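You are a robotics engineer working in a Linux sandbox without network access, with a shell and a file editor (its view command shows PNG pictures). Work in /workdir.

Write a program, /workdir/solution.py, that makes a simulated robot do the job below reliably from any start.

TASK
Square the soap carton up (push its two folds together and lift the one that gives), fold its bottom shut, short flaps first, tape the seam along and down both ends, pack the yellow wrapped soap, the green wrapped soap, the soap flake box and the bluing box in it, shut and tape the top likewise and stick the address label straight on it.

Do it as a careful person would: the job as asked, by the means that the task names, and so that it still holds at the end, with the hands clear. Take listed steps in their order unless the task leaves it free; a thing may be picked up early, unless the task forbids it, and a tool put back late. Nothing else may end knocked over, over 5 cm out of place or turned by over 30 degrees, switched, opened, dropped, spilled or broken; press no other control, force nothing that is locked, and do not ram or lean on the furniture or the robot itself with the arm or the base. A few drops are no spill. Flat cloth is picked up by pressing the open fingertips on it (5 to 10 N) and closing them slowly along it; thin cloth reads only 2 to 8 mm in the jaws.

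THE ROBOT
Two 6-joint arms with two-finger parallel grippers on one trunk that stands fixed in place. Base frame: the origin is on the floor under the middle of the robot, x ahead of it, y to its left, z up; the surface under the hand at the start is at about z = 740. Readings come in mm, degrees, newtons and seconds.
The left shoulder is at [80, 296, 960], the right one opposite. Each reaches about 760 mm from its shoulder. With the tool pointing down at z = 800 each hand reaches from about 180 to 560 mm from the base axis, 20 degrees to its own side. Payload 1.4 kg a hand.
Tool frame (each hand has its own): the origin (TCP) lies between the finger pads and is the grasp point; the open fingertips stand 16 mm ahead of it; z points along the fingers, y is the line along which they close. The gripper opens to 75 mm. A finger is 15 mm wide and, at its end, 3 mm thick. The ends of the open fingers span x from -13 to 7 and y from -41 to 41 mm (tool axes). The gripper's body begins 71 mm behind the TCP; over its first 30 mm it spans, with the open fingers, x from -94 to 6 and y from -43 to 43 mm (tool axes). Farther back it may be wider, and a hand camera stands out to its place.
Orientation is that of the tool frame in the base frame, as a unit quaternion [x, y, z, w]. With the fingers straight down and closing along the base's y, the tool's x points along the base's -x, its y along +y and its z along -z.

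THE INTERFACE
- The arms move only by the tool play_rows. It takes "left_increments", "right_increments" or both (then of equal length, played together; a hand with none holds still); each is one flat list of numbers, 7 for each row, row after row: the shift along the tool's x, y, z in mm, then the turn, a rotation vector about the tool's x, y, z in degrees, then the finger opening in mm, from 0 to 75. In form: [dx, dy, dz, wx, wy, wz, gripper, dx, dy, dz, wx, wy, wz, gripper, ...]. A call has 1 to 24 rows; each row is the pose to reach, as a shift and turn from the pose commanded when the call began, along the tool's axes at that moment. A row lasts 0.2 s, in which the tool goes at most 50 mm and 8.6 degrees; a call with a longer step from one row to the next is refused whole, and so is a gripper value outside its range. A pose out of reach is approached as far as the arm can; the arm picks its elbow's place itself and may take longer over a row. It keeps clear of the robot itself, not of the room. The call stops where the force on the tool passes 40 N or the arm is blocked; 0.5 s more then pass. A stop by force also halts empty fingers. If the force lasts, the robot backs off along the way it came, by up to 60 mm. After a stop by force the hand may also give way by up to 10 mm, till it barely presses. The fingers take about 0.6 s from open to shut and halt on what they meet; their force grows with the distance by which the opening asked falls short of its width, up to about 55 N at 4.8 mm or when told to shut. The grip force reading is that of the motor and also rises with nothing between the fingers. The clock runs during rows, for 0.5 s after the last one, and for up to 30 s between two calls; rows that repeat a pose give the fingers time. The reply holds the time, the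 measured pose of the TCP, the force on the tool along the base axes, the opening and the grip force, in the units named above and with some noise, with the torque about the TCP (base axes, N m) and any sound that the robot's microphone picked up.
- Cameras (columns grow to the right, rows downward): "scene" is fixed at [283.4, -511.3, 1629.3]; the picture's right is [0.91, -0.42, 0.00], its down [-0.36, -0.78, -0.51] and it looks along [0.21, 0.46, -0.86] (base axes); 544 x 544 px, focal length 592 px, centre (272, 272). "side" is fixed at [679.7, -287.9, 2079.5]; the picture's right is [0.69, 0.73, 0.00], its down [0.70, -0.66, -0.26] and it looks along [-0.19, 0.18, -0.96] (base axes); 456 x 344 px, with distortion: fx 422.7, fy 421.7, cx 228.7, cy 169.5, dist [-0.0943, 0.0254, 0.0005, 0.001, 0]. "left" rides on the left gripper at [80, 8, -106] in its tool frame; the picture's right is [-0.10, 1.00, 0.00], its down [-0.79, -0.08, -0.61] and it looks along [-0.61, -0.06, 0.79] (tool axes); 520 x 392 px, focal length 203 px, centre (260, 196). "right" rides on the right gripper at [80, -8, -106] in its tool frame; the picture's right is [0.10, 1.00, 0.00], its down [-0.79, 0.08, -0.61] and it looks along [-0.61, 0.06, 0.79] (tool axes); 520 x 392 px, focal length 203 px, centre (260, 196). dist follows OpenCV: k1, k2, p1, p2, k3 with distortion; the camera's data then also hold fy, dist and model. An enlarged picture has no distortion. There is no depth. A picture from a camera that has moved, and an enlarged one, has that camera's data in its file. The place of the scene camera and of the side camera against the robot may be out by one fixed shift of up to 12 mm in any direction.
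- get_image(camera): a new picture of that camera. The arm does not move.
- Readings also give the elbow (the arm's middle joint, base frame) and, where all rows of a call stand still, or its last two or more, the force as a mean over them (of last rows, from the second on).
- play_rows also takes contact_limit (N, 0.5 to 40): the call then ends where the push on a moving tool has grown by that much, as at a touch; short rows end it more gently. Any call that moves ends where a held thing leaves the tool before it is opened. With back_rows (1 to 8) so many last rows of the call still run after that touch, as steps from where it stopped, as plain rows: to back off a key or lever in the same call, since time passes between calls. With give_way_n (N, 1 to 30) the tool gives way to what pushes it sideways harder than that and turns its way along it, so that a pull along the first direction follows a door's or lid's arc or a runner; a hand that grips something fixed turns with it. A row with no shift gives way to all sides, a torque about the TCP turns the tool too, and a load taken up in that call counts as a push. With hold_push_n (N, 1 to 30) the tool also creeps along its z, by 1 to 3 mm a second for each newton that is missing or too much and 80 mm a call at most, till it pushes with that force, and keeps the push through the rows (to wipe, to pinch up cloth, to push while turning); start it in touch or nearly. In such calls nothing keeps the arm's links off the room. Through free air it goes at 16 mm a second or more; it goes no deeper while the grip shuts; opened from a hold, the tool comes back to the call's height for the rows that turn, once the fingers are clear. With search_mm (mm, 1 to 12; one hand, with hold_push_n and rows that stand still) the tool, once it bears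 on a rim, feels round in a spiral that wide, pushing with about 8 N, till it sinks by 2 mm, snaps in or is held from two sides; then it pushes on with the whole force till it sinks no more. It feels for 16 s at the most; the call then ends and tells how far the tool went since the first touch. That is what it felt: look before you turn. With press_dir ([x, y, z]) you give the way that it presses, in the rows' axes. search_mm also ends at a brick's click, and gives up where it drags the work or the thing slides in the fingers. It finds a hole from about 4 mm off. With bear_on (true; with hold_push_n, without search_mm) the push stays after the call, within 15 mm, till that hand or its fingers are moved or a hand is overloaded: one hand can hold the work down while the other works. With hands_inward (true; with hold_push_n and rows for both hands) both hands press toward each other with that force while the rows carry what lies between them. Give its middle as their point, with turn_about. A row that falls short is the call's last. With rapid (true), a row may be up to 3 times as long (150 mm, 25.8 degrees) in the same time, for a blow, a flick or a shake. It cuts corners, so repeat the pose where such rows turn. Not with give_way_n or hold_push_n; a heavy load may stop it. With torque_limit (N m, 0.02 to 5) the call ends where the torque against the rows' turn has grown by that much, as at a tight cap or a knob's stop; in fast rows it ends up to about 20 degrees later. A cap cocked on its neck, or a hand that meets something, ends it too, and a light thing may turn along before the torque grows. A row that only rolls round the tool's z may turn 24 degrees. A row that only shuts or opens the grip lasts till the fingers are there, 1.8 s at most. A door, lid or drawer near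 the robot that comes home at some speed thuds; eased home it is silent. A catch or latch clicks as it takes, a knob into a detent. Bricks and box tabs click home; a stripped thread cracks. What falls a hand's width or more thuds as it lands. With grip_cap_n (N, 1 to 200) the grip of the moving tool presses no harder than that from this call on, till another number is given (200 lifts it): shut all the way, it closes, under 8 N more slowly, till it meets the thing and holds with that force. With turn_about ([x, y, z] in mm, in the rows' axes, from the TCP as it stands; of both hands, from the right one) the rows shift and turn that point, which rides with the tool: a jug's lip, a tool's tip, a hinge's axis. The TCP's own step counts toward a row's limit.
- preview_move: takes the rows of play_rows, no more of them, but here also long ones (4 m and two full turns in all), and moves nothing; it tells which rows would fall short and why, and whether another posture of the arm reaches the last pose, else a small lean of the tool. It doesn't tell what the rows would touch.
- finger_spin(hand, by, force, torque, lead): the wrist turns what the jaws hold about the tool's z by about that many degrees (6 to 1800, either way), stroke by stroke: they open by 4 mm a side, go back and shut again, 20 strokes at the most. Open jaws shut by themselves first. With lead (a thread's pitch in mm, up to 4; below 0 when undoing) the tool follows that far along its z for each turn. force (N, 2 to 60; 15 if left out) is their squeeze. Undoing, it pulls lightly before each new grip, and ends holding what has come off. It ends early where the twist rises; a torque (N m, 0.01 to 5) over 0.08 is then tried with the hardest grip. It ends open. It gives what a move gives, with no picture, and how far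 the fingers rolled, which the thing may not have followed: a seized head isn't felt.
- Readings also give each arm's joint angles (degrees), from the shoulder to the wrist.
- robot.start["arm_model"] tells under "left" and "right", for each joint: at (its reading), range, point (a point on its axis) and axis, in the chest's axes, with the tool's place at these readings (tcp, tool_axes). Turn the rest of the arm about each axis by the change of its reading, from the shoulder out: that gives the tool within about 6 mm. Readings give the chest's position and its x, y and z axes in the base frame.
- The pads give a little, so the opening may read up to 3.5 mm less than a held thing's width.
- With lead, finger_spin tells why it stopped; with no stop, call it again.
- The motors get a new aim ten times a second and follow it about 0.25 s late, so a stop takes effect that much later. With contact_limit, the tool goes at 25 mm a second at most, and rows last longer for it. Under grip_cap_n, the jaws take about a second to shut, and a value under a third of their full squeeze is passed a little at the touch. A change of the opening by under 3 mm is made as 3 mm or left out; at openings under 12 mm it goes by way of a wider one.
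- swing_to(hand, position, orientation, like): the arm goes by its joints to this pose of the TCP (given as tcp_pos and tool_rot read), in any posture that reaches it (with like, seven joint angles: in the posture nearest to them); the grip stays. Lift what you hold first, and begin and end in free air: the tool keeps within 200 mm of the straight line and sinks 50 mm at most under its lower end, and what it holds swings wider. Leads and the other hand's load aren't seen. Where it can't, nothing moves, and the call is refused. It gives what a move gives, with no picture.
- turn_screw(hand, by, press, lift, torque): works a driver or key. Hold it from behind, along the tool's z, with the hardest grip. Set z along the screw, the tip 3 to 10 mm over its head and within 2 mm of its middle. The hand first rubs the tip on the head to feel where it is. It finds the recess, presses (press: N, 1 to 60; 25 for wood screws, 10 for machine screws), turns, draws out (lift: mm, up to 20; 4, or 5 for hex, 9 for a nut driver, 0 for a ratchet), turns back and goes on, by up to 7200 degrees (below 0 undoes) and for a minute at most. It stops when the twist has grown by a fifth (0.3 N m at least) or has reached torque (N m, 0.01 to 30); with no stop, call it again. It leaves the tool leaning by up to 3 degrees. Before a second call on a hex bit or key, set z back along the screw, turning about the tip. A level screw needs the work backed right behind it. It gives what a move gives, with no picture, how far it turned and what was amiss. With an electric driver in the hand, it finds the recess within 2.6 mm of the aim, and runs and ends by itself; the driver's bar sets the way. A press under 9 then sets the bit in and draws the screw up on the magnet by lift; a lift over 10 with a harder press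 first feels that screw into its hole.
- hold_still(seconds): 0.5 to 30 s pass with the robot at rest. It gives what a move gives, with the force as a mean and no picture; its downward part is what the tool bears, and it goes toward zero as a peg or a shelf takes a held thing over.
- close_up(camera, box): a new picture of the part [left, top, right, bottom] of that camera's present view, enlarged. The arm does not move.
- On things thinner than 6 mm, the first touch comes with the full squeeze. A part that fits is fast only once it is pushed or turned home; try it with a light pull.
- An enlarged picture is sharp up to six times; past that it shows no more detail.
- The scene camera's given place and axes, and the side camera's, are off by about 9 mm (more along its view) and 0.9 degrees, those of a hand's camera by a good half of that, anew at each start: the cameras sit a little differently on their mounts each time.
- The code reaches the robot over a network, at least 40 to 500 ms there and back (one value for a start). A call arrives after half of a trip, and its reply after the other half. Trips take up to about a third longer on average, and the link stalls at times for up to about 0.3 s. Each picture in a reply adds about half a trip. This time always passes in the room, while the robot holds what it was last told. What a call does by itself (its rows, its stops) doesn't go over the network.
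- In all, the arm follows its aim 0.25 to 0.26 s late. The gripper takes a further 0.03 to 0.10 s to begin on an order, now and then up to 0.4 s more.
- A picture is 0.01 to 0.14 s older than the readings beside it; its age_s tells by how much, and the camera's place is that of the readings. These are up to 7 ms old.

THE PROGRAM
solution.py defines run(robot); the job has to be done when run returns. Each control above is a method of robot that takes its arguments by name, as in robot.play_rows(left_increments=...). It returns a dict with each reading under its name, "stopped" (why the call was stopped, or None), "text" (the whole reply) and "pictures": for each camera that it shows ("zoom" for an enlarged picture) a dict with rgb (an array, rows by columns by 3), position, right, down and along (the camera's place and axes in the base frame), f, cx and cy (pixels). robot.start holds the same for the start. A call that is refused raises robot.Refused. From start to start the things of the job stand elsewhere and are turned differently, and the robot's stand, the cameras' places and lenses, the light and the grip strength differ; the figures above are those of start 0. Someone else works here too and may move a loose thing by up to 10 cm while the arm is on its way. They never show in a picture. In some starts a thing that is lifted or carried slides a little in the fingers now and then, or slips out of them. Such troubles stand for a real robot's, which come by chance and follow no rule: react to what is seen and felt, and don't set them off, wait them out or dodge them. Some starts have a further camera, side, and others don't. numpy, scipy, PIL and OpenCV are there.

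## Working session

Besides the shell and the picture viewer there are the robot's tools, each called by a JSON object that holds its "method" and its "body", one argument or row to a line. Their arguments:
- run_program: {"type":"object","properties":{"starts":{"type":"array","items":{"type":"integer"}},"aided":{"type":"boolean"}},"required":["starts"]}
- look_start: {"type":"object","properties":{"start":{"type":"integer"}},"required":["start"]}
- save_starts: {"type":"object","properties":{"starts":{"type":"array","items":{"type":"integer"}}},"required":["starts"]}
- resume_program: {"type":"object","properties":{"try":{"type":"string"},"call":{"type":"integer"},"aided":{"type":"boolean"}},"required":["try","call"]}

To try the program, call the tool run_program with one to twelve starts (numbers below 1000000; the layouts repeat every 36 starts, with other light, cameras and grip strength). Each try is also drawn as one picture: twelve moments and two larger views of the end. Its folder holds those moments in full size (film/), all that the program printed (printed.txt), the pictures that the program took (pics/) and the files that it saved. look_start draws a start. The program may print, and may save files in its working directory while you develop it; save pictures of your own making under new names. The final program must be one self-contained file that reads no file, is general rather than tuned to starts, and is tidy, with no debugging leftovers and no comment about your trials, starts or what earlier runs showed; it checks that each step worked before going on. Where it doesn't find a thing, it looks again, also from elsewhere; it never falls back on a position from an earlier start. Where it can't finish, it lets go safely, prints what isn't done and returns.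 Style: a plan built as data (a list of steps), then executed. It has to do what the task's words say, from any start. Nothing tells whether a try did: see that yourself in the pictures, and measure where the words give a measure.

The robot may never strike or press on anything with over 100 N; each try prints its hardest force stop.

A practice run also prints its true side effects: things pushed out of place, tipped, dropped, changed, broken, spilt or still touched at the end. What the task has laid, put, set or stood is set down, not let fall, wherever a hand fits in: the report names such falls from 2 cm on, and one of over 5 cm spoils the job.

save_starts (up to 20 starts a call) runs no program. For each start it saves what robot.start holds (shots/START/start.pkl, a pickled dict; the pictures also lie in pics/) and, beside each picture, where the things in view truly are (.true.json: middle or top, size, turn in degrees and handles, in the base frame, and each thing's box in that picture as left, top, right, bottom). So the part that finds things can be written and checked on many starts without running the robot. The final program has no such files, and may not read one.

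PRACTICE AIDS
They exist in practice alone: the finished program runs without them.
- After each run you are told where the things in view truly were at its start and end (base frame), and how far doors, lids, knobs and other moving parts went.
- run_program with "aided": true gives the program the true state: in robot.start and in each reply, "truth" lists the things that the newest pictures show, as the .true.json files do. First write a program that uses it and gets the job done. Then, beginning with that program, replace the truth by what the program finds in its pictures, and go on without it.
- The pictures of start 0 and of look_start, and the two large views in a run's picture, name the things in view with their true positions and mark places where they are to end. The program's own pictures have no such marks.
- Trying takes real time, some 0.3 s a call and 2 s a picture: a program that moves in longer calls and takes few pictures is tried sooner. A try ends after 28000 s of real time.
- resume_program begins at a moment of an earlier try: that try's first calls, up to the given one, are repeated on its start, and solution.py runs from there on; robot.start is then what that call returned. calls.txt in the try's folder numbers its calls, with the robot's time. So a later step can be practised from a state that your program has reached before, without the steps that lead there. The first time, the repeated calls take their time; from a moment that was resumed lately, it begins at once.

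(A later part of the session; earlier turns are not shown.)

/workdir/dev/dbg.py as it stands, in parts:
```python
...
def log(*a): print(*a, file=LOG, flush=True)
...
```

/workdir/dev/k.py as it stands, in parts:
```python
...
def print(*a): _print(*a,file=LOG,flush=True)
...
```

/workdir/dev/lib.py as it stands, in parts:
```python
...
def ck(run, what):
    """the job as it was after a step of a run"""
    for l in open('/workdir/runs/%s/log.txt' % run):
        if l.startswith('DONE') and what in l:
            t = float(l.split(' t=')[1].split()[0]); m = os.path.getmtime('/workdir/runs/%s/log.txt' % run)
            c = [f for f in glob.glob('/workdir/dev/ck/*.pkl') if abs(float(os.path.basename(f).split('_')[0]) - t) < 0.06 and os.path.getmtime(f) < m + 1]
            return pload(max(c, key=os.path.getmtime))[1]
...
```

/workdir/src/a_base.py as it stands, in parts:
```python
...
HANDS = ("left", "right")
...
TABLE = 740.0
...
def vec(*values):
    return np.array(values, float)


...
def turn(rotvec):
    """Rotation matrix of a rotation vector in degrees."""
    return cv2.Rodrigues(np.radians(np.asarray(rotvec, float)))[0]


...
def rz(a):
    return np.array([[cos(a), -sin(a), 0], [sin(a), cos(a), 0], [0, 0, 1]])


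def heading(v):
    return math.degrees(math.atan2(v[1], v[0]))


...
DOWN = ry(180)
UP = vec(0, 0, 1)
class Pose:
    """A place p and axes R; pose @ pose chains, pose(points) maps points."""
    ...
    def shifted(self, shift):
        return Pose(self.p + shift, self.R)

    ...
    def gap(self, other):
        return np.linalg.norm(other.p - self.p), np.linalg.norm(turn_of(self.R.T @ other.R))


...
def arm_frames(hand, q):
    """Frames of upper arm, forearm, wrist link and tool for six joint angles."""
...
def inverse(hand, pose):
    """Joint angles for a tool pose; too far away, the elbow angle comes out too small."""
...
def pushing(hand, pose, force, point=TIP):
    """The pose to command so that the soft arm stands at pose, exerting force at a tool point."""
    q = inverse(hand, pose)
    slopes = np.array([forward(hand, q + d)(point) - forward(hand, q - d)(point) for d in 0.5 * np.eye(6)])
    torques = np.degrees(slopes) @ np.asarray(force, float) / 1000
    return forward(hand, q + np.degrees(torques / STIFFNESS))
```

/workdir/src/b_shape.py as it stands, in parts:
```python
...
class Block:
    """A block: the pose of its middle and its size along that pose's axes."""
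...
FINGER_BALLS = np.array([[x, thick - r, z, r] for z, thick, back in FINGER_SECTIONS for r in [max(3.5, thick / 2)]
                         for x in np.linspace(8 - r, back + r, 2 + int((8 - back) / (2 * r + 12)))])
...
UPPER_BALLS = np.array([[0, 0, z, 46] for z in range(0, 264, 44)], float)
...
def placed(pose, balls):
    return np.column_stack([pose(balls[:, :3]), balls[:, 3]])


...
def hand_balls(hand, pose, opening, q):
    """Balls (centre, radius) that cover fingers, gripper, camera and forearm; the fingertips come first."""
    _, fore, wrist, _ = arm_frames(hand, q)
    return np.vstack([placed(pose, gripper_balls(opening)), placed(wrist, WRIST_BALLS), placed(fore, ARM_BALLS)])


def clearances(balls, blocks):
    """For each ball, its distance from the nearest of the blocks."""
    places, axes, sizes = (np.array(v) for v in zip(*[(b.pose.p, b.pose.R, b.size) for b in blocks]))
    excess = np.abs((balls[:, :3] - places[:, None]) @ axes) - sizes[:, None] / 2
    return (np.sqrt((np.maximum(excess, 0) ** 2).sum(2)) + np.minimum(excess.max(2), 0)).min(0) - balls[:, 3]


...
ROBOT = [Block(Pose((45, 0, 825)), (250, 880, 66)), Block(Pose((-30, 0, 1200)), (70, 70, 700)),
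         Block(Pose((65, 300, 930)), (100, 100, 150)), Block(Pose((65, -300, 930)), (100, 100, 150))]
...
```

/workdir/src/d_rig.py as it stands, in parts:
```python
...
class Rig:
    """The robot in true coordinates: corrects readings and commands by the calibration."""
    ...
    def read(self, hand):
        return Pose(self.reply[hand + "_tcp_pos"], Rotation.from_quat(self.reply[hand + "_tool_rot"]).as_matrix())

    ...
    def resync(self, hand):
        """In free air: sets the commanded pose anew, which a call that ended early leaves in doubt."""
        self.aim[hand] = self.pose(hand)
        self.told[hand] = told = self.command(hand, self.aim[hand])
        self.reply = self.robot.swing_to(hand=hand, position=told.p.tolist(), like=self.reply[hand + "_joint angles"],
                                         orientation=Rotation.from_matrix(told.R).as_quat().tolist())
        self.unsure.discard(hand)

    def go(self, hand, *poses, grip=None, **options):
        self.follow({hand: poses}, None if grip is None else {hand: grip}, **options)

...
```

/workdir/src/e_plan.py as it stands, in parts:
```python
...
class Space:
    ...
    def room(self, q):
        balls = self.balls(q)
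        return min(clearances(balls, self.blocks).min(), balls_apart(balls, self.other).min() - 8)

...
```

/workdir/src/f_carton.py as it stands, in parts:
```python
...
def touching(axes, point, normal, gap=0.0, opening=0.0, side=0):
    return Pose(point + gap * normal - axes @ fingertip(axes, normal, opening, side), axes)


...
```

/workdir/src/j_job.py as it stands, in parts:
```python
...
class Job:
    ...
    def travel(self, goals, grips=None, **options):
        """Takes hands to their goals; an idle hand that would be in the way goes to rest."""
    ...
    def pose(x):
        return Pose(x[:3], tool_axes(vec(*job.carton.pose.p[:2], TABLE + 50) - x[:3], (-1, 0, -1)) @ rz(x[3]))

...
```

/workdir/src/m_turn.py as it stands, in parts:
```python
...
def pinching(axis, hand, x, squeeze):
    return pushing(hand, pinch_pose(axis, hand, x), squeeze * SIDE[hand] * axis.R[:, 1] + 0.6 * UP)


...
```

```bash
cd /workdir && grep -B4 -A3 "blocked" runs/018_start0/log.txt runs/019_start0/log.txt | cut -c1-230; for r in runs/06[2-6]*; do echo $r; grep -A0 "pinched [lr] t\|carry [lr] t\|pressed l t\| 72 l t" $r/log.txt | awk '{print}' | sed 's/  */ /g' | grep -v "r t=" | cut -c1-140 | sed -n '5,9p'; done 2>/dev/null | head -70
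```

```text
runs/018_start0/log.txt-TRUTH  [398.0, -65.0, 748.0] -91.0 3 {'bbf': 0.0, 'back wall': 177.9, 'fbf': -0.0, 'lbf': 0.0, 'ltf': -0.1, 'left wall': 2.2, 'rbf': -0.0, 'right wall': 2.2}
runs/018_start0/log.txt-19 15 20 [-1.3  4.9 11.5] [ -0.6 -15.6   0.5] [400.   51.9 742.3] [-4.1 22.6  6.6]
runs/018_start0/log.txt-gap 402.1861367818548
runs/018_start0/log.txt-TRUTH  [398.0, -65.0, 749.0] -91.0 3 {'bbf': 0.0, 'back wall': 177.8, 'fbf': -0.0, 'lbf': 0.0, 'ltf': -0.1, 'left wall': 2.2, 'rbf': -0.0, 'right wall': 2.2}
runs/018_start0/log.txt:STOP stopped in row 6 (left hand): the arm was blocked (hand on something outside); the commanded pose is now the measured one ['stops so far: 1', 'stopped in row 6 (left hand): the arm was blocked (hand on
runs/018_start0/log.txt-25 0 20 [ 1.  -7.4  7.4] [-0.2 -0.3  0.1] [393.   66.  743.5] [-0.3  2.2  0.5]
runs/018_start0/log.txt-gap 428.35759730928
runs/018_start0/log.txt-TRUTH  [398.0, -66.0, 742.0] -91.0 0 {'bbf': 0.2, 'back wall': 178.0, 'fbf': -0.0, 'lbf': 0.1, 'ltf': -0.1, 'left wall': 2.0, 'rbf': -0.0, 'right wall': 2.0}
--
runs/019_start0/log.txt-26 [ 399.6 -337.1  764.6] [400.1  61.6 742.8] gap 399.3 [ -0.1 -24.7  -1.4] [ 0.9 20.4 13.4]
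runs/019_start0/log.txt-28 [ 399.5 -336.5  764.8] [399.9  61.3 742.9] gap 398.4 [  0.3 -26.5   0.6] [-1.8 23.3 13.6]
runs/019_start0/log.txt-30 [ 399.5 -336.1  764.8] [400.   60.9 743. ] gap 397.6 [  0.3 -29.3   0.4] [-2.8 24.8 13.4]
runs/019_start0/log.txt-32 [ 399.2 -335.8  765. ] [400.2  60.4 743.2] gap 396.8 [  1.9 -30.6  -0.1] [ 1.  25.3 12.5]
runs/019_start0/log.txt:STOP stopped in row 3 (right hand): the arm was blocked (hand on something outside); the commanded pose is now the measured one ['stops so far: 1', 'stopped in row 3 (right hand): the arm was blocked (hand 
runs/019_start0/log.txt-34 [ 401.5 -353.2  760.9] [397.   73.3 742.6] gap 426.9 [ 2.4 -1.2  1.3] [0.7 1.8 0.6]
runs/019_start0/log.txt-  angle opened 2.0 [402.0, -54.0, 742.0] -91.0 0
runs/019_start0/log.txt-  angle released 2.0 [402.0, -59.0, 742.0] -91.0 0
runs/062_start0
 carry l t=252 p [348.5 -58.8 962. ] err [-12.3 19.6 -27.4] [ 6.4 3.4 -0.5] F [-3.4 6.9 -1.5] op 0.0 room 23
--
 carry l t=255 p [339.5 -68.4 929.8] err [ -8.2 21. -20.7] [6. 2.7 0. ] F [-2.6 5.8 4.1] op 0.0 room 21
--
 pinched l t=303 p [317.6 -95. 905.8] err [-4.6 6.8 4.4] [ 1.6 1. -0.4] F [-0.4 1.4 -0.7] op 7.8 room 8
runs/062_start1
 carry l t=237 p [348.8 -61.4 963.3] err [ -8.9 17.8 -25. ] [6.2 2.6 0.1] F [-4.3 6.8 -1.5] op 0.0 room 29
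--
 carry l t=240 p [337.9 -70.1 929.4] err [ -6.5 20.1 -19.8] [6.2 2.2 0.4] F [-2.4 4.7 2.7] op 0.0 room 27
--
 pinched l t=291 p [318.7 -98.6 904.6] err [-2.4 5.6 3.4] [ 1. 0.7 -0.1] F [0. 0. 0.5] op 8.1 room 10
runs/062_start2
 carry l t=196 p [348.2 -61.1 959.1] err [ -6.2 18.8 -25.9] [ 6.7 2.8 -0.1] F [-2.7 7. -2.2] op 0.0 room 27
--
 carry l t=199 p [336.9 -71.5 928.9] err [ -4.2 19.4 -16.7] [5.4 1.2 0.8] F [-1.8 4.5 2.4] op 0.0 room 24
--
 pinched l t=244 p [315.3 -98.5 903.5] err [-5. 6.2 2.4] [ 1. 1.2 -0.2] F [-1.7 1.4 -0.7] op 7.7 room 12
runs/062_start3
 carry l t=361 p [347.8 -61.4 961.6] err [ -6.8 18.3 -24.6] [6.1 2.6 0.1] F [-3.5 6.2 -1.4] op 0.0 room 36
--
 carry l t=365 p [337.1 -70.1 926.5] err [ -4.2 20.5 -20.4] [6.1 1.9 0.6] F [-2. 4. 2.8] op 0.0 room 34
--
 pinched l t=420 p [320.3 -95.8 903.9] err [-3.2 6.3 2.9] [1.2 1. 0.1] F [-0.6 1. 0.2] op 8.0 room 12
runs/063_start0
 carry l t=206 p [347.4 -60.9 962. ] err [-12.4 17.9 -26.8] [ 6.1 3.2 -0.6] F [-3.3 7. -1.9] op 0.0 room 24
--
 carry l t=210 p [337.8 -70.2 928.9] err [ -8.8 19.6 -20.8] [ 6.2 2.2 -0.1] F [-2.7 4.7 3.4] op 0.0 room 22
--
 pinched l t=259 p [314.9 -95.9 906.5] err [-6.4 6.8 5.3] [ 1.4 1.3 -0.6] F [-3.5 2.5 1.2] op 7.0 room 8
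runs/063_start1
 carry l t=217 p [348.6 -61.6 963. ] err [ -9.7 17.3 -25. ] [ 6. 2.8 -0.5] F [-4.7 6.4 -2.3] op 0.0 room 28
--
 carry l t=221 p [337. -70. 927.5] err [ -8.1 20. -21.4] [6.1 2.4 0.2] F [-2.5 5.3 2.3] op 0.0 room 26
--
 pinched l t=272 p [317.7 -96.4 906.9] err [-3.8 5.9 5.7] [ 0.9 1. -0.5] F [-2.4 2.1 0.1] op 7.4 room 10
runs/063_start2
 carry l t=193 p [346.2 -61. 956.6] err [ -8.8 18.8 -28.8] [ 7.1 3. -0. ] F [-2.6 5.4 -1.7] op 0.0 room 27
--
 carry l t=196 p [336.3 -70.5 927.3] err [ -5.4 20.3 -18.8] [5.8 1.9 0.5] F [-1.8 3.4 1.9] op 0.0 room 24
--
 pinched l t=243 p [ 314.4 -102.7 904.1] err [-3.8 3. 2.8] [ 0.6 0.9 -0. ] F [-4. 4.1 0.3] op 7.7 room 12
runs/063_start3
 carry l t=366 p [347.6 -61.6 961.1] err [ -7.5 18.1 -24.9] [6.1 2.8 0.2] F [-3.8 6.6 -1.4] op 0.0 room 36
--
 carry l t=370 p [333.9 -74.3 925.8] err [ -7.9 16.3 -20.8] [ 5.8 2. -0.2] F [-2.3 2.1 2.4] op 0.0 room 34
--
 pinched l t=420 p [316.6 -99.8 906.5] err [-4.8 6.2 5.4] [ 1.1 1.4 -0.2] F [-0.3 1.5 -0.1] op 7.4 room 12
runs/064_start0
 72 l t=1102 p [ 354.1 -108.1 858.6] err [ 4.8 -4.7 24. ] [-3.4 -4.4 -0.6] F [-1.3 0.4 4.3] op 2.6 room 10
--
 pressed l t=1128 p [ 385.9 -102.6 859.2] err [ 37. -47. 65.4] [-11.9 -9.9 -0.4] F [-1.4 1.2 15.1] op 54.4 room 56
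--
 pressed l t=1263 p [366.1 -78.5 859.7] err [ 24.6 -29.6 64.4] [-8.2 -6.8 -0.4] F [-2.7 3.5 21. ] op 55.1 room 58
runs/065_start0
 72 l t=1062 p [ 343.1 -108.1 860.9] err [ 3.7 -7.1 22.4] [-4. -4.1 -0.2] F [-1.9 -0.9 5. ] op 2.6 room 13
--
 pressed l t=1107 p [373. -93.1 866.3] err [ 39. -35.9 71.4] [ -9.3 -11.7 0.7] F [-4.1 6. 22.4] op 55.1 room 58
--
 pressed l t=1131 p [ 354.7 -140.2 859.6] err [ 30.9 -50.2 68. ] [-13.2 -8.4 -0.5] F [-0.5 0.5 17.9] op 54.4 room 54
runs/066_start1
 carry l t=257 p [348.9 -61.8 962.9] err [ -9.2 17.1 -25.1] [ 6. 2.5 -0.1] F [-4. 6.8 -1.3] op 0.0 room 28
--
 carry l t=261 p [337.5 -70.3 926.4] err [ -7.3 19.7 -22.5] [ 6.2 2.4 -0. ] F [-1.5 1.6 2.3] op 0.0 room 26
--
 pinched l t=306 p [315.5 -96.7 903.4] err [-4.4 6.8 1.9] [ 1.2 1.3 -0.5] F [-0.6 -0.5 -1.3] op 8.1 room 10
runs/066_start2
 carry l t=186 p [346.9 -61.6 957.3] err [ -7.8 18.2 -27.9] [ 6.5 2.9 -0.2] F [-1.5 3.9 -2.4] op 0.0 room 27
--
 carry l t=189 p [333.8 -74.3 927.1] err [ -7.6 16.5 -18.8] [ 5.8 1.8 -0.1] F [-3.5 2.9 3. ] op 0.0 room 24
```

```bash
cd /workdir && for s in 1 2 3 4; do echo $s; sed -n '/--- 9 turn/,/DONE 9\|TROUBLE/p' runs/066_start$s/log.txt | grep "pinch\|carry\|misses" | sed 's/  */ /g' | grep -v "TRUE\| r t=" | cut -c1-150; done; for r in 062_start0 063_start0 063_start1 063_start2 063_start3; do echo $r; sed -n '/--- 9 turn/,/DONE 9\|TROUBLE/p' runs/$r/log.txt | grep "pinched l\|carry l" | sed 's/  */ /g'| cut -c1-150; done; grep -n "def press_flaps_shut" -A42 src/n_flaps.py
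```

```text
1
 pinch left [ 52.1 37.3 -18. ] 0.0
 pinch right [ 58.6 41. -17.9] 0.0
 misses [ 0.3 -0. 1.9] [-0.3 -0. 0.9]
 pinched l t=582 p [310.1 -73. 854.3] err [-15.8 34.7 -44.1] [11.6 4.7 -0.8] F [-5.6 6.6 -0.7] op 0.0 room 19
 carry l t=586 p [336.6 -69.2 912.6] err [-15.7 31. -48.3] [10.9 4.9 -0.4] F [-5.5 6.3 -2.7] op 0.0 room 28
 carry l t=590 p [291.5 -99. 911.5] err [-15.5 32.3 -43. ] [11.5 3.8 -1.5] F [-4.9 9.6 -1.2] op 0.0 room 20
 carry l t=596 p [359.2 -58.1 848.4] err [-11.8 35.5 -40.3] [10.4 4.3 1.4] F [-5.6 9.1 3.5] op 0.0 room 30
2
 pinch left [ 52.1 37.3 -18. ] 0.0
 pinch right [ 58.9 40.5 -18. ] 0.0
 misses [2. 0. 2.7] [1.3 0. 1.7]
 pinched l t=462 p [302.3 -76.5 855.1] err [-15.8 34. -42.6] [11.8 4.5 -1.2] F [-5.1 7. 0.1] op 0.0 room 11
 carry l t=466 p [334.8 -69.9 910.4] err [-18.1 29.7 -50.8] [11.3 5.4 -0.7] F [-3.7 5.8 -3.1] op 0.0 room 23
 carry l t=470 p [291.6 -98.1 911.1] err [-15.8 32.7 -43.7] [12.1 3.7 -1.3] F [-4.6 10.2 -1.3] op 0.0 room 15
 carry l t=475 p [360. -64.2 855.7] err [-11.5 28.9 -33.4] [8.7 3.7 0.6] F [-5.9 8.1 3.1] op 0.0 room 26
3
 pinch left [ 52.2 37.3 -18. ] 0.0
 pinch right [ 58.9 40.7 -18. ] 0.0
 misses [1.7 0. 3.3] [ 0.9 0. -1.4]
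 misses [ 1.4 0. -0.1] [ 0.4 -0. 5.1]
 misses [-0.8 0. 0. ] [-0.4 -0. -0.3]
 pinched l t=644 p [309.9 -86.9 852.4] err [-17.6 33.1 -42.4] [11.6 4.6 -1.4] F [-6.4 5. -0.3] op 0.0 room 19
 carry l t=649 p [334.9 -70.2 910.5] err [-17.1 30.3 -49.4] [11.2 5.2 -0.6] F [-4.9 5. -2.8] op 0.0 room 32
 carry l t=652 p [292.5 -97.9 908.9] err [-14.2 33.7 -44.6] [12.1 3.7 -1. ] F [-5.1 9.5 -2.3] op 0.0 room 24
 carry l t=659 p [361. -62.6 853.7] err [ -9.7 31.4 -34.1] [9. 3.8 1.3] F [-6.3 10.7 2.8] op 0.0 room 35
4
 pinch left [ 52. 37.3 -18. ] 0.0
 pinch right [ 58.6 46.5 -18. ] 0.1
 misses [ 1.3 -0. 3.4] [-0.5 -0. 1.3]
 pinched l t=489 p [309. -62.1 855.8] err [-16.9 35. -41.9] [11.3 4.4 -1. ] F [-5.5 8.9 0.1] op 0.0 room 20
TROUBLE turn it upright stopped: stopped in row 16 (left hand): the arm was blocked (hand on something outside); the commanded pose is now the measure
062_start0
 pinched l t=573 p [319.6 -72. 853.6] err [-18.9 35.4 -47.5] [12.1 5.5 -0.6] F [-4.5 4.4 -0.1] op 0.0 room 20
 carry l t=577 p [336.2 -68.2 913.5] err [-17.2 31.5 -47.8] [11.5 4.8 -0.7] F [-5.6 6.4 -2.8] op 0.0 room 25
 carry l t=581 p [293.3 -97. 912.5] err [-14.8 33.8 -42.3] [11.9 3.8 -1.6] F [-5.5 10.4 -0.9] op 0.0 room 17
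 carry l t=586 p [358.8 -55.4 847.4] err [-13.2 37.8 -41.8] [11.1 4.7 1.2] F [-5.3 9.8 1.4] op 0.0 room 28
063_start0
 pinched l t=522 p [316.9 -71.9 852.6] err [-18.4 34.2 -47.5] [11.8 5.1 -0.5] F [-3.6 6.2 -1.5] op 0.0 room 24
 carry l t=526 p [336.9 -68.8 913.1] err [-17.1 30.3 -47.3] [11. 4.9 -0.8] F [-5.5 6.3 -2.3] op 0.0 room 25
 carry l t=529 p [292.3 -98.1 909.5] err [-16.3 32.1 -44.5] [11.5 3.7 -1.5] F [-4.4 9.5 -0.6] op 0.0 room 17
 carry l t=535 p [359. -58.1 849.5] err [-13.7 34.5 -38.8] [10.4 4.3 0.9] F [-5.2 9.1 2.8] op 0.0 room 28
063_start1
 pinched l t=551 p [303.9 -69.3 852. ] err [-17.2 33.4 -42.6] [11.3 4.9 -1.2] F [-4.8 5.9 -0.3] op 0.0 room 15
 carry l t=556 p [336.8 -69.8 912.7] err [-15.9 29.9 -47.2] [11.2 5.1 -0.6] F [-5.1 5.6 -3.4] op 0.0 room 28
 carry l t=560 p [292.9 -99.1 911.6] err [-14.4 31.7 -41.9] [11.5 3.5 -1.3] F [-4.5 9.8 -1.5] op 0.0 room 20
 carry l t=566 p [361.5 -59.6 852.8] err [ -9.9 33.6 -34.9] [9.3 3.5 1.6] F [-5.7 8.9 3. ] op 0.0 room 31
063_start2
 pinched l t=486 p [303.4 -67.7 855.4] err [-16.7 33.4 -40.9] [11.5 4.4 -1.1] F [-4.8 5.4 -0.8] op 0.0 room 10
 carry l t=490 p [334.9 -69.6 912.7] err [-17.5 30.4 -48. ] [10.8 4.9 -0.8] F [-5. 5.5 -4. ] op 0.0 room 23
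 carry l t=494 p [291.3 -99.7 910.6] err [-15.7 31.4 -43.8] [11.5 3.8 -1.5] F [-5.7 9.9 -0.8] op 0.0 room 15
 carry l t=499 p [359. -59.6 850.7] err [-12.1 33.9 -37.9] [10.1 4. 1.1] F [-4.6 8.9 3.1] op 0.0 room 26
063_start3
 pinched l t=678 p [300.2 -81.8 854.9] err [-18.4 30.6 -40.3] [11. 4.5 -1.5] F [-5.8 6.1 -0.2] op 0.0 room 16
 carry l t=683 p [334.7 -69.3 911.6] err [-18.1 28.3 -49.8] [10.7 5.4 -0.7] F [-4. 5.3 -2.6] op 0.0 room 34
 carry l t=687 p [292.6 -97.7 910.5] err [-14.9 31.2 -44.7] [11.3 4.1 -1.1] F [-4.7 9.9 0.2] op 0.0 room 27
 carry l t=693 p [358.6 -60.2 849.6] err [-12.9 30.8 -39.4] [9.4 4.5 0.6] F [-5.8 8.2 1.8] op 0.0 room 37
163:def press_flaps_shut(job):
164-    """Presses both long flaps flat with the left hand and keeps them so; gives that hand's pose."""
165-    rig = job.rig
166-
167-    def plan():
168-        box = job.carton.pose
169-
170-        def stances(x):
171-            return [Stance({"left": straddle(box, x, 85)}, openings={"left": 75}),
172-                    Stance({"left": straddle(box, x, 0)}, carton_blocks(box, SHUT), {"left": 55})]
173-
174-        x = tune(stances, (80, 38), (5, 10), job.obstacles("carton"))[0]
175-        return {"left": straddle(box, x, 90)}, x
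176-
177-    x = approach(job, plan, {"left": 75})
178-    box = job.carton.pose
179-    rig.go("left", straddle(box, x, 55), pushing("left", straddle(box, x, 30), -4 * UP), step=15, rest=1)
180-    rig.go("left", pushing("left", straddle(box, x, 0), -12 * UP), grip=55, step=10, rest=3)
181-    st(rig, 'pressed')  # DEV
182-    if box.inv()(rig.pose("left")((-5, 0, 15)))[2] > LONG_HINGE + 14:
183-        raise Trouble("the long flaps do not go down")
184-    ajar, job.carton.upper, job.pressing = job.carton.upper, dict(SHUT), True
185-    see_carton(job)
186-    job.mishaps = [Carton(job.carton.pose, 90, ajar, job.carton.lower)] * (ajar != SHUT)
187-    return straddle(box, x, 0)
```

```bash
cd /workdir && grep -n "def touching" -A10 src/*.py | head -14; cat > dev/x1.py <<'E'
def run(robot):
    rig = Rig(robot); h = 'right'
    def q_of(p): return inverse(h, p)
    for name, R in (('J5', turn((-50, 0, 0)) @ DOWN), ('J5b', turn((50, 0, 0)) @ DOWN), ('J4', turn((0, -50, 0)) @ DOWN)):
        R = rz(-35) @ R
        P = touching(R, vec(400, -540, TABLE), UP, 0)
        if rig.room(h, P) < 3: log(name, 'no room', q_of(P)); continue
        travel(rig, {h: P.shifted(30 * UP)}, [Block(Pose((450, -300, 740)), (400, 300, 40))], {h: 0})
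        rig.go(h, P.shifted(-4 * UP), step=10, rest=2)
        P = rig.pose(h); log(name, q_of(P))
        for mode in ('jump', 'creep'):
          for F in (7, 8, 9, 10, 12, 14, 17, 20, 23, 26):
            aim = pushing(h, P, -F * UP)
            if rig.room(h, aim) < 0: log('no room'); break
            rig.go(h, aim, step=8, rest=4, may_stop=True); r = rig.reply
            log(' ', mode, F, 'plan lag %.0f %.1f' % aim.gap(P), q_of(aim) - q_of(P), 'lag %.0f %.1f' % rig.told[h].gap(rig.read(h)), q_of(rig.told[h]) - q_of(rig.read(h)), np.array(r[h + '_ft_force']), r['stopped'])
            if r['stopped']: break
            if mode == 'jump': rig.go(h, P.shifted(3 * UP), step=20, rest=1)
          rig.go(h, P.shifted(20 * UP), step=20, rest=1); rig.resync(h); rig.go(h, P, step=10)
        rig.go(h, P.shifted(40 * UP), step=20, rest=1)
E
./mk dev/x1.py
```

```text
src/f_carton.py:33:def touching(axes, point, normal, gap=0.0, opening=0.0, side=0):
src/f_carton.py-34-    return Pose(point + gap * normal - axes @ fingertip(axes, normal, opening, side), axes)
src/f_carton.py-35-
src/f_carton.py-36-
src/f_carton.py-37-def on_flap(box, flap, angle, radius, along, axes, gap=0.0, opening=0.0, side=0):
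src/f_carton.py-38-    """The hand with a fingertip on the outer face of a flap; along counts toward the box's x or y."""
src/f_carton.py-39-    frame = flap_frame(box, flap, angle)
src/f_carton.py-40-    point = frame((BOARD / 2, 0, radius)) + along * box.R[:, 1 if FLAPS[flap][0] else 0]
src/f_carton.py-41-    return touching(axes, point, frame.R[:, 0], gap, opening, side)
src/f_carton.py-42-
src/f_carton.py-43-
22:07:11
```

{"method": "run_program", "body": {
  "starts": [4],
  "aided": true
}}

```text
start 4: the program ran to its end; ended at 221 s after 106 calls; force stops 0; side effects: none; picture: runs/067_start4/film.png
truly, at the start (base frame, mm): soap carton middle [467.0, -282.0, 742.0], turned -104.0 degrees; wrapped soap middle [413.0, 116.0, 759.0], turned -110.0 degrees; soap carton inside top [424.0, -271.0, 828.0], turned -104.0 degrees; wrapped soap middle [374.0, 16.0, 759.0], turned -169.0 degrees; soap flake box middle [605.0, -86.0, 759.0], turned -107.0 degrees; bluing box middle [490.0, -41.0, 756.0], turned -126.0 degrees; address label middle [560.0, 103.0, 815.0], turned -59.0 degrees; soap carton left bottom flap middle [389.0, -226.0, 749.0], turned to 0.0 degrees (shut 90.0, open 0.0); soap carton front bottom flap middle [376.0, -259.0, 742.0], turned to 0.0 degrees (shut 90.0, open 0.0); soap carton left wall middle [476.0, -248.0, 749.0], turned to 2.0 degrees (shut 90.0, open 0.0); soap carton back bottom flap middle [334.0, -424.0, 752.0], turned to 0.0 degrees (shut 90.0, open 0.0); soap carton right bottom flap middle [329.0, -459.0, 745.0], turned to -0.0 degrees (shut 90.0, open 0.0); soap carton back wall middle [425.0, -447.0, 752.0], turned to 178.0 degrees (shut 90.0, open 0.0); soap carton left top flap middle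 [563.0, -271.0, 749.0], turned to 0.0 degrees (shut 90.0, open 0.0); soap carton front top flap middle [558.0, -306.0, 742.0], turned to 0.0 degrees (shut 90.0, open 0.0); soap carton right wall middle [416.0, -481.0, 745.0], turned to 2.0 degrees (shut 90.0, open 0.0)
truly, at the end (base frame, mm): soap carton middle [469.0, -282.0, 742.0], turned -106.0 degrees; wrapped soap middle [413.0, 116.0, 759.0], turned -110.0 degrees; soap carton inside top [426.0, -270.0, 828.0], turned -106.0 degrees; wrapped soap middle [374.0, 16.0, 759.0], turned -169.0 degrees; soap flake box middle [605.0, -86.0, 759.0], turned -107.0 degrees; bluing box middle [490.0, -41.0, 756.0], turned -126.0 degrees; address label middle [560.0, 103.0, 815.0], turned -59.0 degrees; soap carton right wall middle [414.0, -479.0, 745.0], turned to 2.0 degrees (shut 90.0, open 0.0); soap carton back wall middle [424.0, -445.0, 752.0], turned to 178.0 degrees (shut 90.0, open 0.0); soap carton right top flap middle [501.0, -503.0, 745.0], turned to 0.0 degrees (shut 90.0, open 0.0); soap carton right bottom flap middle [328.0, -455.0, 745.0], turned to 0.1 degrees (shut 90.0, open 0.0); soap carton back top flap middle [514.0, -470.0, 752.0], turned to 0.0 degrees (shut 90.0, open 0.0); soap carton back bottom flap middle [334.0, -420.0, 752.0], turned to 0.0 degrees (shut 90.0, open 0.0); red tape gun middle [544.0, -671.0, 769.0], turned 28.0 degrees; soap carton front top flap middle [560.0, -307.0, 742.0], turned to 0.0 degrees (shut 90.0, open 0.0); soap carton front bottom flap middle [379.0, -257.0, 742.0], turned to -0.0 degrees (shut 90.0, open 0.0)
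truly, parts that move: soap carton left bottom flap turns from 90 (shut) to 0 (open) degrees: 0 at the start, 0 to 0 on the way, 0 at the end; soap carton front bottom flap turns from 90 (shut) to 0 (open) degrees: 0 at the start, 0 to 0 on the way, -0 at the end; soap carton left wall turns from 90 (shut) to 0 (open) degrees: 2 at the start, 2 to 2 on the way, 2 at the end; soap carton back bottom flap turns from 90 (shut) to 0 (open) degrees: 0 at the start, 0 to 0 on the way, 0 at the end; soap carton right bottom flap turns from 90 (shut) to 0 (open) degrees: -0 at the start, -0 to 0.1 on the way, 0.1 at the end; soap carton back wall turns from 90 (shut) to 0 (open) degrees: 178 at the start, 178 to 178 on the way, 178 at the end; soap carton left top flap turns from 90 (shut) to 0 (open) degrees: 0 at the start, 0 to 0 on the way, 0 at the end; soap carton front top flap turns from 90 (shut) to 0 (open) degrees: 0 at the start, 0 to 0 on the way, 0 at the end
```

```bash
cd /workdir && cat runs/067_start4/log.txt | sed 's/  */ /g' | cut -c1-220 | grep -v ^STOP
```

```text
J5 [-18.4 73.8 52.8 72.2 138. 24.9]
 jump 7 plan lag 33 5.4 [ 0. 1.9 0.6 -4.2 -4.6 1.4] lag 35 5.5 [-0.2 2.3 0.5 -4.3 -4.6 1.7] [4.2 0. 8.2] None
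 jump 8 plan lag 37 6.2 [ 0. 2.2 0.7 -4.8 -5.3 1.6] lag 40 6.0 [-0.1 2.5 1.4 -4.9 -5.2 1.9] [-0.5 0.4 8.6] None
 jump 9 plan lag 42 7.0 [ 0. 2.5 0.8 -5.4 -6. 1.8] lag 45 6.7 [-0. 3.1 1. -4.7 -6.1 2.3] [ 5.1 -1. 9.8] None
 jump 10 plan lag 46 7.8 [-0. 2.7 0.9 -6. -6.6 2. ] lag 49 7.7 [-0. 3.2 1.1 -5.4 -6.9 2.5] [ 2.3 0.2 11.2] None
 jump 12 plan lag 55 9.3 [ 0. 3.3 1.1 -7.2 -8. 2.3] lag 58 8.2 [-0.1 4. 1.4 -6.5 -7.4 2.6] [ 1.7 -0.5 14.1] None
 jump 14 plan lag 64 10.8 [-0. 3.8 1.3 -8.4 -9.3 2.7] lag 66 10.3 [-0.3 4.8 0.5 -7.1 -9.2 3. ] [ 7. -1.2 14.4] None
 jump 17 plan lag 78 13.2 [ 0. 4.6 1.5 -10.2 -11.3 3.3] lag 78 12.5 [ -0.2 5. 1.9 -10. -10.8 3.6] [ 2.3 -1.2 17.1] None
 jump 20 plan lag 91 15.5 [ 0. 5.5 1.8 -12.1 -13.3 3.9] lag 91 14.5 [ -0.1 6.1 1.4 -11.4 -12.6 4. ] [-1.2 -0.1 21.4] None
 jump 23 plan lag 104 17.8 [ 0. 6.3 2.1 -13.9 -15.3 4.5] lag 103 16.6 [ -0.2 7.1 1.5 -12.3 -14.7 4.6] [-1.2 0.1 23.8] None
 jump 26 plan lag 117 20.0 [ 0. 7.1 2.4 -15.7 -17.3 5.1] lag 115 18.7 [ -0.2 7.4 2.7 -15.1 -16.2 5.2] [-2.4 0.6 27.2] None
 creep 7 plan lag 33 5.4 [ 0. 1.9 0.6 -4.2 -4.6 1.4] lag 37 4.9 [-0.2 2.6 1.1 -3.7 -4.4 1.7] [4.1 0.1 8.1] None
 creep 8 plan lag 37 6.2 [ 0. 2.2 0.7 -4.8 -5.3 1.6] lag 41 5.5 [-0.2 2.8 1.3 -4.3 -5.1 1.7] [-2.7 0.6 10.3] None
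 creep 9 plan lag 42 7.0 [ 0. 2.5 0.8 -5.4 -6. 1.8] lag 45 6.4 [-0.2 3.1 1.1 -4.6 -5.8 1.9] [-2.5 -0.4 10.8] None
 creep 10 plan lag 46 7.8 [-0. 2.7 0.9 -6. -6.6 2. ] lag 49 7.0 [-0.2 3.4 1.2 -5.2 -6.4 2.2] [ 0.3 0.1 11.4] None
 creep 12 plan lag 55 9.3 [ 0. 3.3 1.1 -7.2 -8. 2.3] lag 58 8.6 [-0.2 3.8 1.6 -6.6 -7.7 2.5] [-2.6 0.8 12.2] None
 creep 14 plan lag 64 10.8 [-0. 3.8 1.3 -8.4 -9.3 2.7] lag 66 10.0 [-0.2 4.5 1.4 -7.4 -8.9 3.1] [ 1.9 -0.2 15.2] None
 creep 17 plan lag 78 13.2 [ 0. 4.6 1.5 -10.2 -11.3 3.3] lag 79 12.1 [ -0.2 5.5 1.3 -8.7 -10.9 3.5] [ 1.9 -0.1 17.1] None
 creep 20 plan lag 91 15.5 [ 0. 5.5 1.8 -12.1 -13.3 3.9] lag 91 14.3 [ -0.2 6.3 1.6 -10.5 -12.8 4.1] [-1.5 0.3 20.9] None
 creep 23 plan lag 104 17.8 [ 0. 6.3 2.1 -13.9 -15.3 4.5] lag 103 16.5 [ -0.2 6.8 2.2 -12.5 -14.6 4.7] [ 3.4 0.4 23.2] None
 creep 26 plan lag 117 20.0 [ 0. 7.1 2.4 -15.7 -17.3 5.1] lag 115 18.9 [ -0.2 7.6 2.3 -14.2 -16.6 5.4] [ 3.1 0.3 25.5] None
J5b [-51.9 74.4 52.3 72.4 42.2 -25.3]
 jump 7 plan lag 33 5.4 [ 0. 1.9 0.6 -4.2 4.6 -1.4] lag 37 5.2 [-0. 2.1 1.7 -4.7 4.6 -1.7] [ 2.9 -3.9 7.4] None
 jump 8 plan lag 37 6.2 [ 0. 2.2 0.7 -4.9 5.3 -1.6] lag 41 6.0 [-0.2 2.5 1.2 -5.3 5.1 -1.9] [-2.9 4.7 9.9] None
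 jump 9 plan lag 42 7.0 [ 0. 2.5 0.8 -5.5 5.9 -1.8] lag 45 6.3 [ 0. 2.7 2. -5.1 5.8 -2.1] [ 0.2 -0.4 11.3] None
 jump 10 plan lag 46 7.7 [ 0. 2.7 0.9 -6.1 6.6 -1.9] lag 49 7.1 [ 0.1 3.8 0.3 -4.8 6.5 -2.2] [ 0.2 0.3 11. ] None
 jump 12 plan lag 55 9.3 [ 0. 3.3 1.1 -7.3 7.9 -2.3] lag 58 8.4 [ 0.2 4. 1.3 -6.2 7.6 -2.6] [ 0.9 -1.9 12.9] None
 jump 14 plan lag 64 10.8 [-0. 3.8 1.3 -8.5 9.2 -2.7] lag 65 9.0 [ 0.3 4.6 1.7 -7.6 8.1 -2.6] [ 1.6 -4.6 16. ] None
 jump 17 plan lag 78 13.1 [ 0. 4.6 1.5 -10.3 11.2 -3.3] lag 77 11.2 [ 0.5 5.2 2.2 -10. 9.8 -3. ] [-0.1 -0.2 18.2] None
 jump 20 plan lag 91 15.4 [ -0. 5.5 1.8 -12.1 13.2 -3.9] lag 90 14.0 [ 0.5 5.8 2.4 -11.8 12.1 -3.8] [-3. 1.7 20.6] None
 jump 23 plan lag 104 17.7 [ 0. 6.3 2.1 -14. 15.2 -4.5] lag 102 16.5 [ 0.6 6.9 1.9 -13. 14.3 -4.4] [-0.7 -0.2 23.6] None
 jump 26 plan lag 116 20.0 [ 0. 7.1 2.4 -15.8 17.1 -5.1] lag 113 18.1 [ 0.5 7.8 2.3 -14.4 15.9 -4.8] [-0.9 -0.7 26.9] None
 creep 7 plan lag 33 5.4 [ 0. 1.9 0.6 -4.2 4.6 -1.4] lag 36 5.0 [ 0.3 2.6 1. -3.6 4.5 -1.6] [ 3.2 -5.7 8.6] None
 creep 8 plan lag 37 6.2 [ 0. 2.2 0.7 -4.9 5.3 -1.6] lag 40 5.8 [ 0.4 2.5 1.6 -4.6 5.2 -1.7] [-2.4 3.4 8.5] None
 creep 9 plan lag 42 7.0 [ 0. 2.5 0.8 -5.5 5.9 -1.8] lag 44 6.5 [ 0.4 3.1 1. -4.7 5.8 -1.9] [-0.6 -0.4 10.3] None
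 creep 10 plan lag 46 7.7 [ 0. 2.7 0.9 -6.1 6.6 -1.9] lag 49 7.2 [ 0.4 3.4 1.1 -5.3 6.5 -2.1] [-0.2 0.3 10.4] None
 creep 12 plan lag 55 9.3 [ 0. 3.3 1.1 -7.3 7.9 -2.3] lag 57 8.6 [ 0.4 3.8 1.4 -6.5 7.7 -2.4] [-0.1 -1.6 12.8] None
 creep 14 plan lag 64 10.8 [-0. 3.8 1.3 -8.5 9.2 -2.7] lag 65 10.0 [ 0.4 4.5 1.4 -7.5 8.9 -2.8] [-2.9 0.5 15.5] None
 creep 17 plan lag 78 13.1 [ 0. 4.6 1.5 -10.3 11.2 -3.3] lag 78 12.2 [ 0.4 5.2 1.8 -9.4 10.8 -3.2] [-2.6 1.2 18.4] None
 creep 20 plan lag 91 15.4 [ -0. 5.5 1.8 -12.1 13.2 -3.9] lag 90 14.5 [ 0.5 5.7 2.4 -11.4 12.7 -3.8] [-2. 1.2 20.2] None
 creep 23 plan lag 104 17.7 [ 0. 6.3 2.1 -14. 15.2 -4.5] lag 102 16.7 [ 0.4 6.8 2.2 -12.8 14.6 -4.5] [ 1. -2. 24.1] None
 creep 26 plan lag 116 20.0 [ 0. 7.1 2.4 -15.8 17.1 -5.1] lag 114 18.7 [ 0.5 7.3 2.8 -14.9 16.4 -4.9] [ 0. -0.6 27. ] None
J4 [-35.3 33.8 140.2 -46. 89.9 -0.3]
 jump 7 plan lag 55 10.3 [-0. 2. 1.3 7. 0. 0. ] lag 62 11.8 [-0. 2.5 1.2 8. -0.2 -0. ] [ 0.4 -0.7 8.9] None
 jump 8 plan lag 63 11.8 [-0. 2.3 1.5 8. 0. 0. ] lag 70 13.1 [ 0. 2.8 1.6 8.7 -0.1 -0.1] [ 0.1 -0.3 9.7] None
 jump 9 plan lag 71 13.3 [-0. 2.6 1.7 9. 0. 0. ] lag 76 14.1 [ 0. 3.2 1.9 9. -0.3 -0.1] [-1. 0.5 8.9] None
 jump 10 plan lag 78 14.8 [-0. 2.9 1.9 10. 0. 0. ] lag 84 15.7 [-0. 3.3 1.9 10.6 -0.3 0. ] [-0.4 0.5 11.8] None
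 jump 12 plan lag 94 17.7 [-0. 3.5 2.2 12. 0. 0. ] lag 98 18.5 [-0.1 3.9 2.2 12.5 -0.4 -0.1] [-1.5 -0.7 12.8] None
 jump 14 plan lag 109 20.7 [-0. 4.1 2.6 14. 0. 0. ] lag 112 21.4 [ 0. 4.1 2.5 14.8 -0.4 0. ] [ 0.4 -0.2 15. ] None
 jump 17 plan lag 132 25.1 [-0. 4.9 3.2 17. 0. 0. ] lag 0 0.0 [0. 0. 0. 0. 0. 0.] [ 0.5 -0.6 0.8] stopped in row 21 (right hand): the arm was blocked (hand on something outside); the commanded pose is now the measured on
 creep 7 plan lag 55 10.3 [-0. 2. 1.3 7. 0. 0. ] lag 62 11.6 [-0. 2.6 1.4 7.7 -0.2 -0.2] [-0.3 0.4 7.2] None
 creep 8 plan lag 63 11.8 [-0. 2.3 1.5 8. 0. 0. ] lag 69 13.1 [-0.1 2.8 1.3 9. -0.2 -0.1] [-0.7 0.5 8.2] None
 creep 9 plan lag 71 13.3 [-0. 2.6 1.7 9. 0. 0. ] lag 77 14.6 [-0.1 3. 1.5 10.1 -0.3 -0.2] [-0.4 -0.5 11.1] None
 creep 10 plan lag 78 14.8 [-0. 2.9 1.9 10. 0. 0. ] lag 83 15.8 [-0. 3.3 1.7 10.7 -0.1 -0. ] [-0.1 0.7 10.1] None
 creep 12 plan lag 94 17.7 [-0. 3.5 2.2 12. 0. 0. ] lag 98 18.6 [-0.2 3.8 2.1 12.6 -0.4 -0.1] [-0.7 -0.4 12.9] None
 creep 14 plan lag 109 20.7 [-0. 4.1 2.6 14. 0. 0. ] lag 0 0.0 [0. 0. 0. 0. 0. 0.] [ 0.4 -0.1 2.1] stopped in row 6 (right hand): the arm was blocked (hand on something outside); the commanded pose is now the measured on
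```

```bash
cd /workdir; cat > dev/x2.py <<'E'
exec(open('/workdir/dev/lib.py').read())
def arm(h,p):
    q=inverse(h,p); return q,np.vstack([hand_balls(h,p,0,q),placed(arm_frames(h,q)[0],UPPER_BALLS)])
def show(tag,axis,L,Rr):
    for sq in (0,8):
        P={'left':pinching(axis,'left',L,sq),'right':pinching(axis,'right',Rr,sq)}
        (ql,bl),(qr,br)=arm('left',P['left']),arm('right',P['right'])
        D=cdist(bl[:,:3],br[:,:3])-bl[:,3:]-br[:,3]; i,j=np.unravel_index(D.argmin(),D.shape); n=len(FINGER_BALLS)*2
        print(tag,sq,ql,qr,'apart %.0f'%D.min(),i-n,j-n,'robot l %.0f r %.0f'%(clearances(bl[:-6],ROBOT).min(),clearances(br[:-6],ROBOT).min()))
work=Pose((420,-175,740),rz(35))
j=ck('066_start4','tape the bottom'); print(j.work.p,heading(j.work.R[:,0]))
show('s4 lift',j.work@Pose((0,0,164)),(52,37.3,-18),(58.6,46.5,-18))
j2=ck('066_start2','tape the bottom'); print(j2.work.p)
show('s2 lift',j2.work@Pose((0,0,164)),(52,37.3,-18),(58.9,40.5,-18))
show('s2 back',j2.work@Pose((-55,0,160)),(52,37.3,-18),(58.9,40.5,-18))
show('s4 lying',Pose((385.5,-212.9,740),rz(36.8))@Pose((-36,0,83)),(52.4,29.8,-18),(59,57.9,-18))
print({h:j.rig.offsets[h] for h in HANDS}); print({h:j2.rig.offsets[h] for h in HANDS})
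E
python3 dev/x2.py; dev/lg 066 4 "--- 2" | head -24 | cut -c1-200
```

```text
[ 429. -185.  740.] 35.0
s4 lift 0 [ 58.3  15.2 117.3   3.4 120.9  85.7] [-15.   44.9  66.4  68.7  35.5 -45.8] apart 163 16 34 robot l 88 r 154
s4 lift 8 [ 58.4  14.9 115.6  -5.1 119.7  87.2] [-12.9  45.1  67.4  76.   31.7 -44.2] apart 136 16 35 robot l 125 r 156
[ 418. -175.  740.]
s2 lift 0 [ 58.9  12.4 120.8   3.  121.4  86.2] [-12.7  43.6  66.8  70.1  40.2 -41.7] apart 165 16 34 robot l 84 r 156
s2 lift 8 [ 59.1  12.1 119.1  -5.6 120.2  87.8] [-10.6  43.9  67.9  77.4  35.9 -40.1] apart 138 16 35 robot l 122 r 157
s2 back 0 [ 67.8  14.9 117.7   8.3 127.2  94.4] [-18.3  37.2  78.8  71.1  40.6 -50.3] apart 123 16 33 robot l 76 r 154
s2 back 8 [ 67.7  14.6 116.   -0.2 126.9  95.9] [-16.5  37.5  80.   79.   37.2 -48.6] apart 100 16 34 robot l 84 r 155
s4 lying 0 [ 70.2  28.2 117.3  -0.5 123.9 104.1] [-26.9  44.9  91.1  61.1  28.  -73.3] apart 106 16 33 robot l 17 r 149
s4 lying 8 [ 69.8  27.4 115.3  -9.3 124.6 105.6] [-25.3  45.6  92.8  68.7  27.2 -71.7] apart 78 16 33 robot l 53 r 122
{'left': array([-1.7, -0.4,  0.5,  2.9, -1.5,  2.7]), 'right': array([ 0.4, -1.2,  1.2, -0.4, -0.5,  0.1])}
{'left': array([-0.8, -0.9,  0.9,  1.8, -1.8, -4.9]), 'right': array([-0.9, -0.3,  0.6,  2.7, -1.5,  3.2])}
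--- 2 draw the flat carton near
 v0129_carton m=0.30 slr [441.5 -360.2 746.5] -13.5 moved 1 0.0 wall 2 err [0.5 -0.9 -0.5] 0.1 TRUE [441 -359.3 747 ] yaw -13.7 top [97 -24 0] walls 2.0 {}
STOP ["left hand out of reach, approached as far as the arm can: row 10 (row 10: the arm would meet the robot's body; short by 3.0 mm and 1.0 degrees)"]
TROUBLE draw the flat carton near stopped: left hand out of reach, approached as far as the arm can: row 10 [('draw_near', 1810), ('both', 613), ('follow', 609)]
 l t=136 p [336.7 -191.2 768.1] err [0 0 0] [0 0 0] F [1.6 7.3 7.7] op 0.0 room 15
 r t=136 p [390.7 -407.2 770.1] err [18.1 -16.4 14.6] [-3 -3.8 -1 ] F [0 -2.3 8.1] op 0.0 room 43
STOP ["left hand out of reach, approached as far as the arm can: row 2 (row 2: the arm would meet the robot's body; short by 18.0 mm and 0.0 degrees)"]
 weak 0.04
 v0148_carton m=0.33 slr [397.2 -312.2 746.5] 5.4 moved 65 19.0 wall 2 err [0.9 -1.3 -0.5] 0.1 TRUE [396.4 -310.9 747 ] yaw 5.4 top [100 9 0] walls 2.0 {}
DONE 2 draw the flat carton near call 78 t=153.4 real 199 cpu 50
--- 3 square the carton up
 v0158_carton m=0.31 slr [397.2 -309.9 746.5] 5.2 moved 2 0.2 wall 2 err [0.9 0.9 -0.5] -0.2 TRUE [396.4 -310.9 747 ] yaw 5.4 top [100 9 0] walls 2.0 {}
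 square l t=174 p [378.5 -89.4 754.8] err [12.3 -12.3 31 ] [-5.2 -1.3 -0.8] F [1.4 2.3 7 ] op 0.0 room 54
 square r t=174 p [399 -317.8 919.5] err [0.2 -12.5 19.7] [-4.4 -0.8 1.3] F [0.1 -0.1 6.5] op 0.0 room 22
 square TRUE [387.9 -207 829 ] yaw 4.8 top [100 8 0] walls 98.4 {}
 over l t=189 p [361 98.2 943.1] err [0.7 1 -1.3] [0.1 0.2 -0.2] F [0.9 -2.2 -0.9] op 0.0 room 27
 over r t=189 p [390.8 -228.3 862.4] err [1.1 -2.8 4.9] [-0.6 0.1 0.6] F [-2.1 -2.3 0.6] op 0.0 room 16
 over TRUE [383.1 -150.6 803.5] yaw 4.8 top [100 8 0] walls 135.0 {}
 v0198_carton m=0.26 slr [389.1 -208.1 828.4] 4.6 moved 20 0.6 wall 92 err [1.4 -1.1 -0.3] -0.2 TRUE [387.7 -207 828.8] yaw 4.8 top [100 8 0] walls 92.2 {}
DONE 3 square the carton up call 99 t=203.3 real 239 cpu 56
--- 4 turn it bottom up
 pinch left [52 36.8 -18 ] 0.0
 pinch right [56.4 56.5 -18 ] 0.1
 v0209_carton m=0.30 slr [387.6 -207.3 828.4] 4.1 moved 2 0.5 wall 92 err [-0.1 -0.3 -0.3] -0.7 TRUE [387.7 -207 828.8] yaw 4.8 top [100 8 0] walls 92.2 {}
```

```bash
cd /workdir && dev/lg 066 4 | head -4 | cut -c1-260; cat > dev/x1.py <<'E'
def run(robot):
    rig = Rig(robot); h = 'left'
    def q_of(p): return inverse(h, p)
    for name, R in (('J4', turn((0, -50, 0)) @ DOWN), ('J4b', turn((0, -70, 0)) @ DOWN), ('J4c', turn((0, 40, 0)) @ DOWN @ rz(0))):
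        P = touching(R, vec(430 if name != 'J4c' else 330, 260, TABLE), UP, 0)
        if rig.room(h, P) < 3: log(name, 'no room', q_of(P)); continue
        travel(rig, {h: P.shifted(30 * UP)}, [Block(Pose((450, -100, 740)), (400, 500, 100))], {h: 0})
        rig.go(h, P.shifted(-4 * UP), step=10, rest=2)
        P = rig.pose(h); log(name, q_of(P))
        for rest in (3, 0):
          for F in (5, 6, 7, 8, 9, 10, 11, 12, 13, 14, 15, 17):
            aim = pushing(h, P, -F * UP)
            if rig.room(h, aim) < 0: log('no room'); break
            rig.go(h, aim, step=8, rest=rest, may_stop=True); r = rig.reply
            log(' ', rest, F, 'plan lag %.0f %.1f' % aim.gap(P), 'lag %.0f %.1f' % rig.told[h].gap(rig.read(h)), q_of(rig.told[h]) - q_of(rig.read(h)), np.array(r[h + '_ft_force']), r['stopped'])
            if r['stopped']: break
          rig.go(h, P.shifted(20 * UP), step=20, rest=1); rig.resync(h); rig.go(h, P, step=10)
        rig.go(h, P.shifted(40 * UP), step=20, rest=1)
E
./mk dev/x1.py
```

```text
--- 0 find the things
calibrated {'left': 1391, 'right': 1150, 'scene': 112} 0.24250329618353153
 table 287.5 257.5 carton [460.6 -277.6 740 ] -13.5 gun [691.3 -641.1 769 ] 28 label [548.2 110.5 815 ] {'bluin': [481.0, -35.0], 'green': [364.0, 20.0], 'soap ': [597.0, -79.0], 'yello': [401.0, 121.0]}
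 frame [-10 -1 0] 0.79 resid [0.3 0.3 0.7 0.3 0.8 1.1]
22:11:19
```

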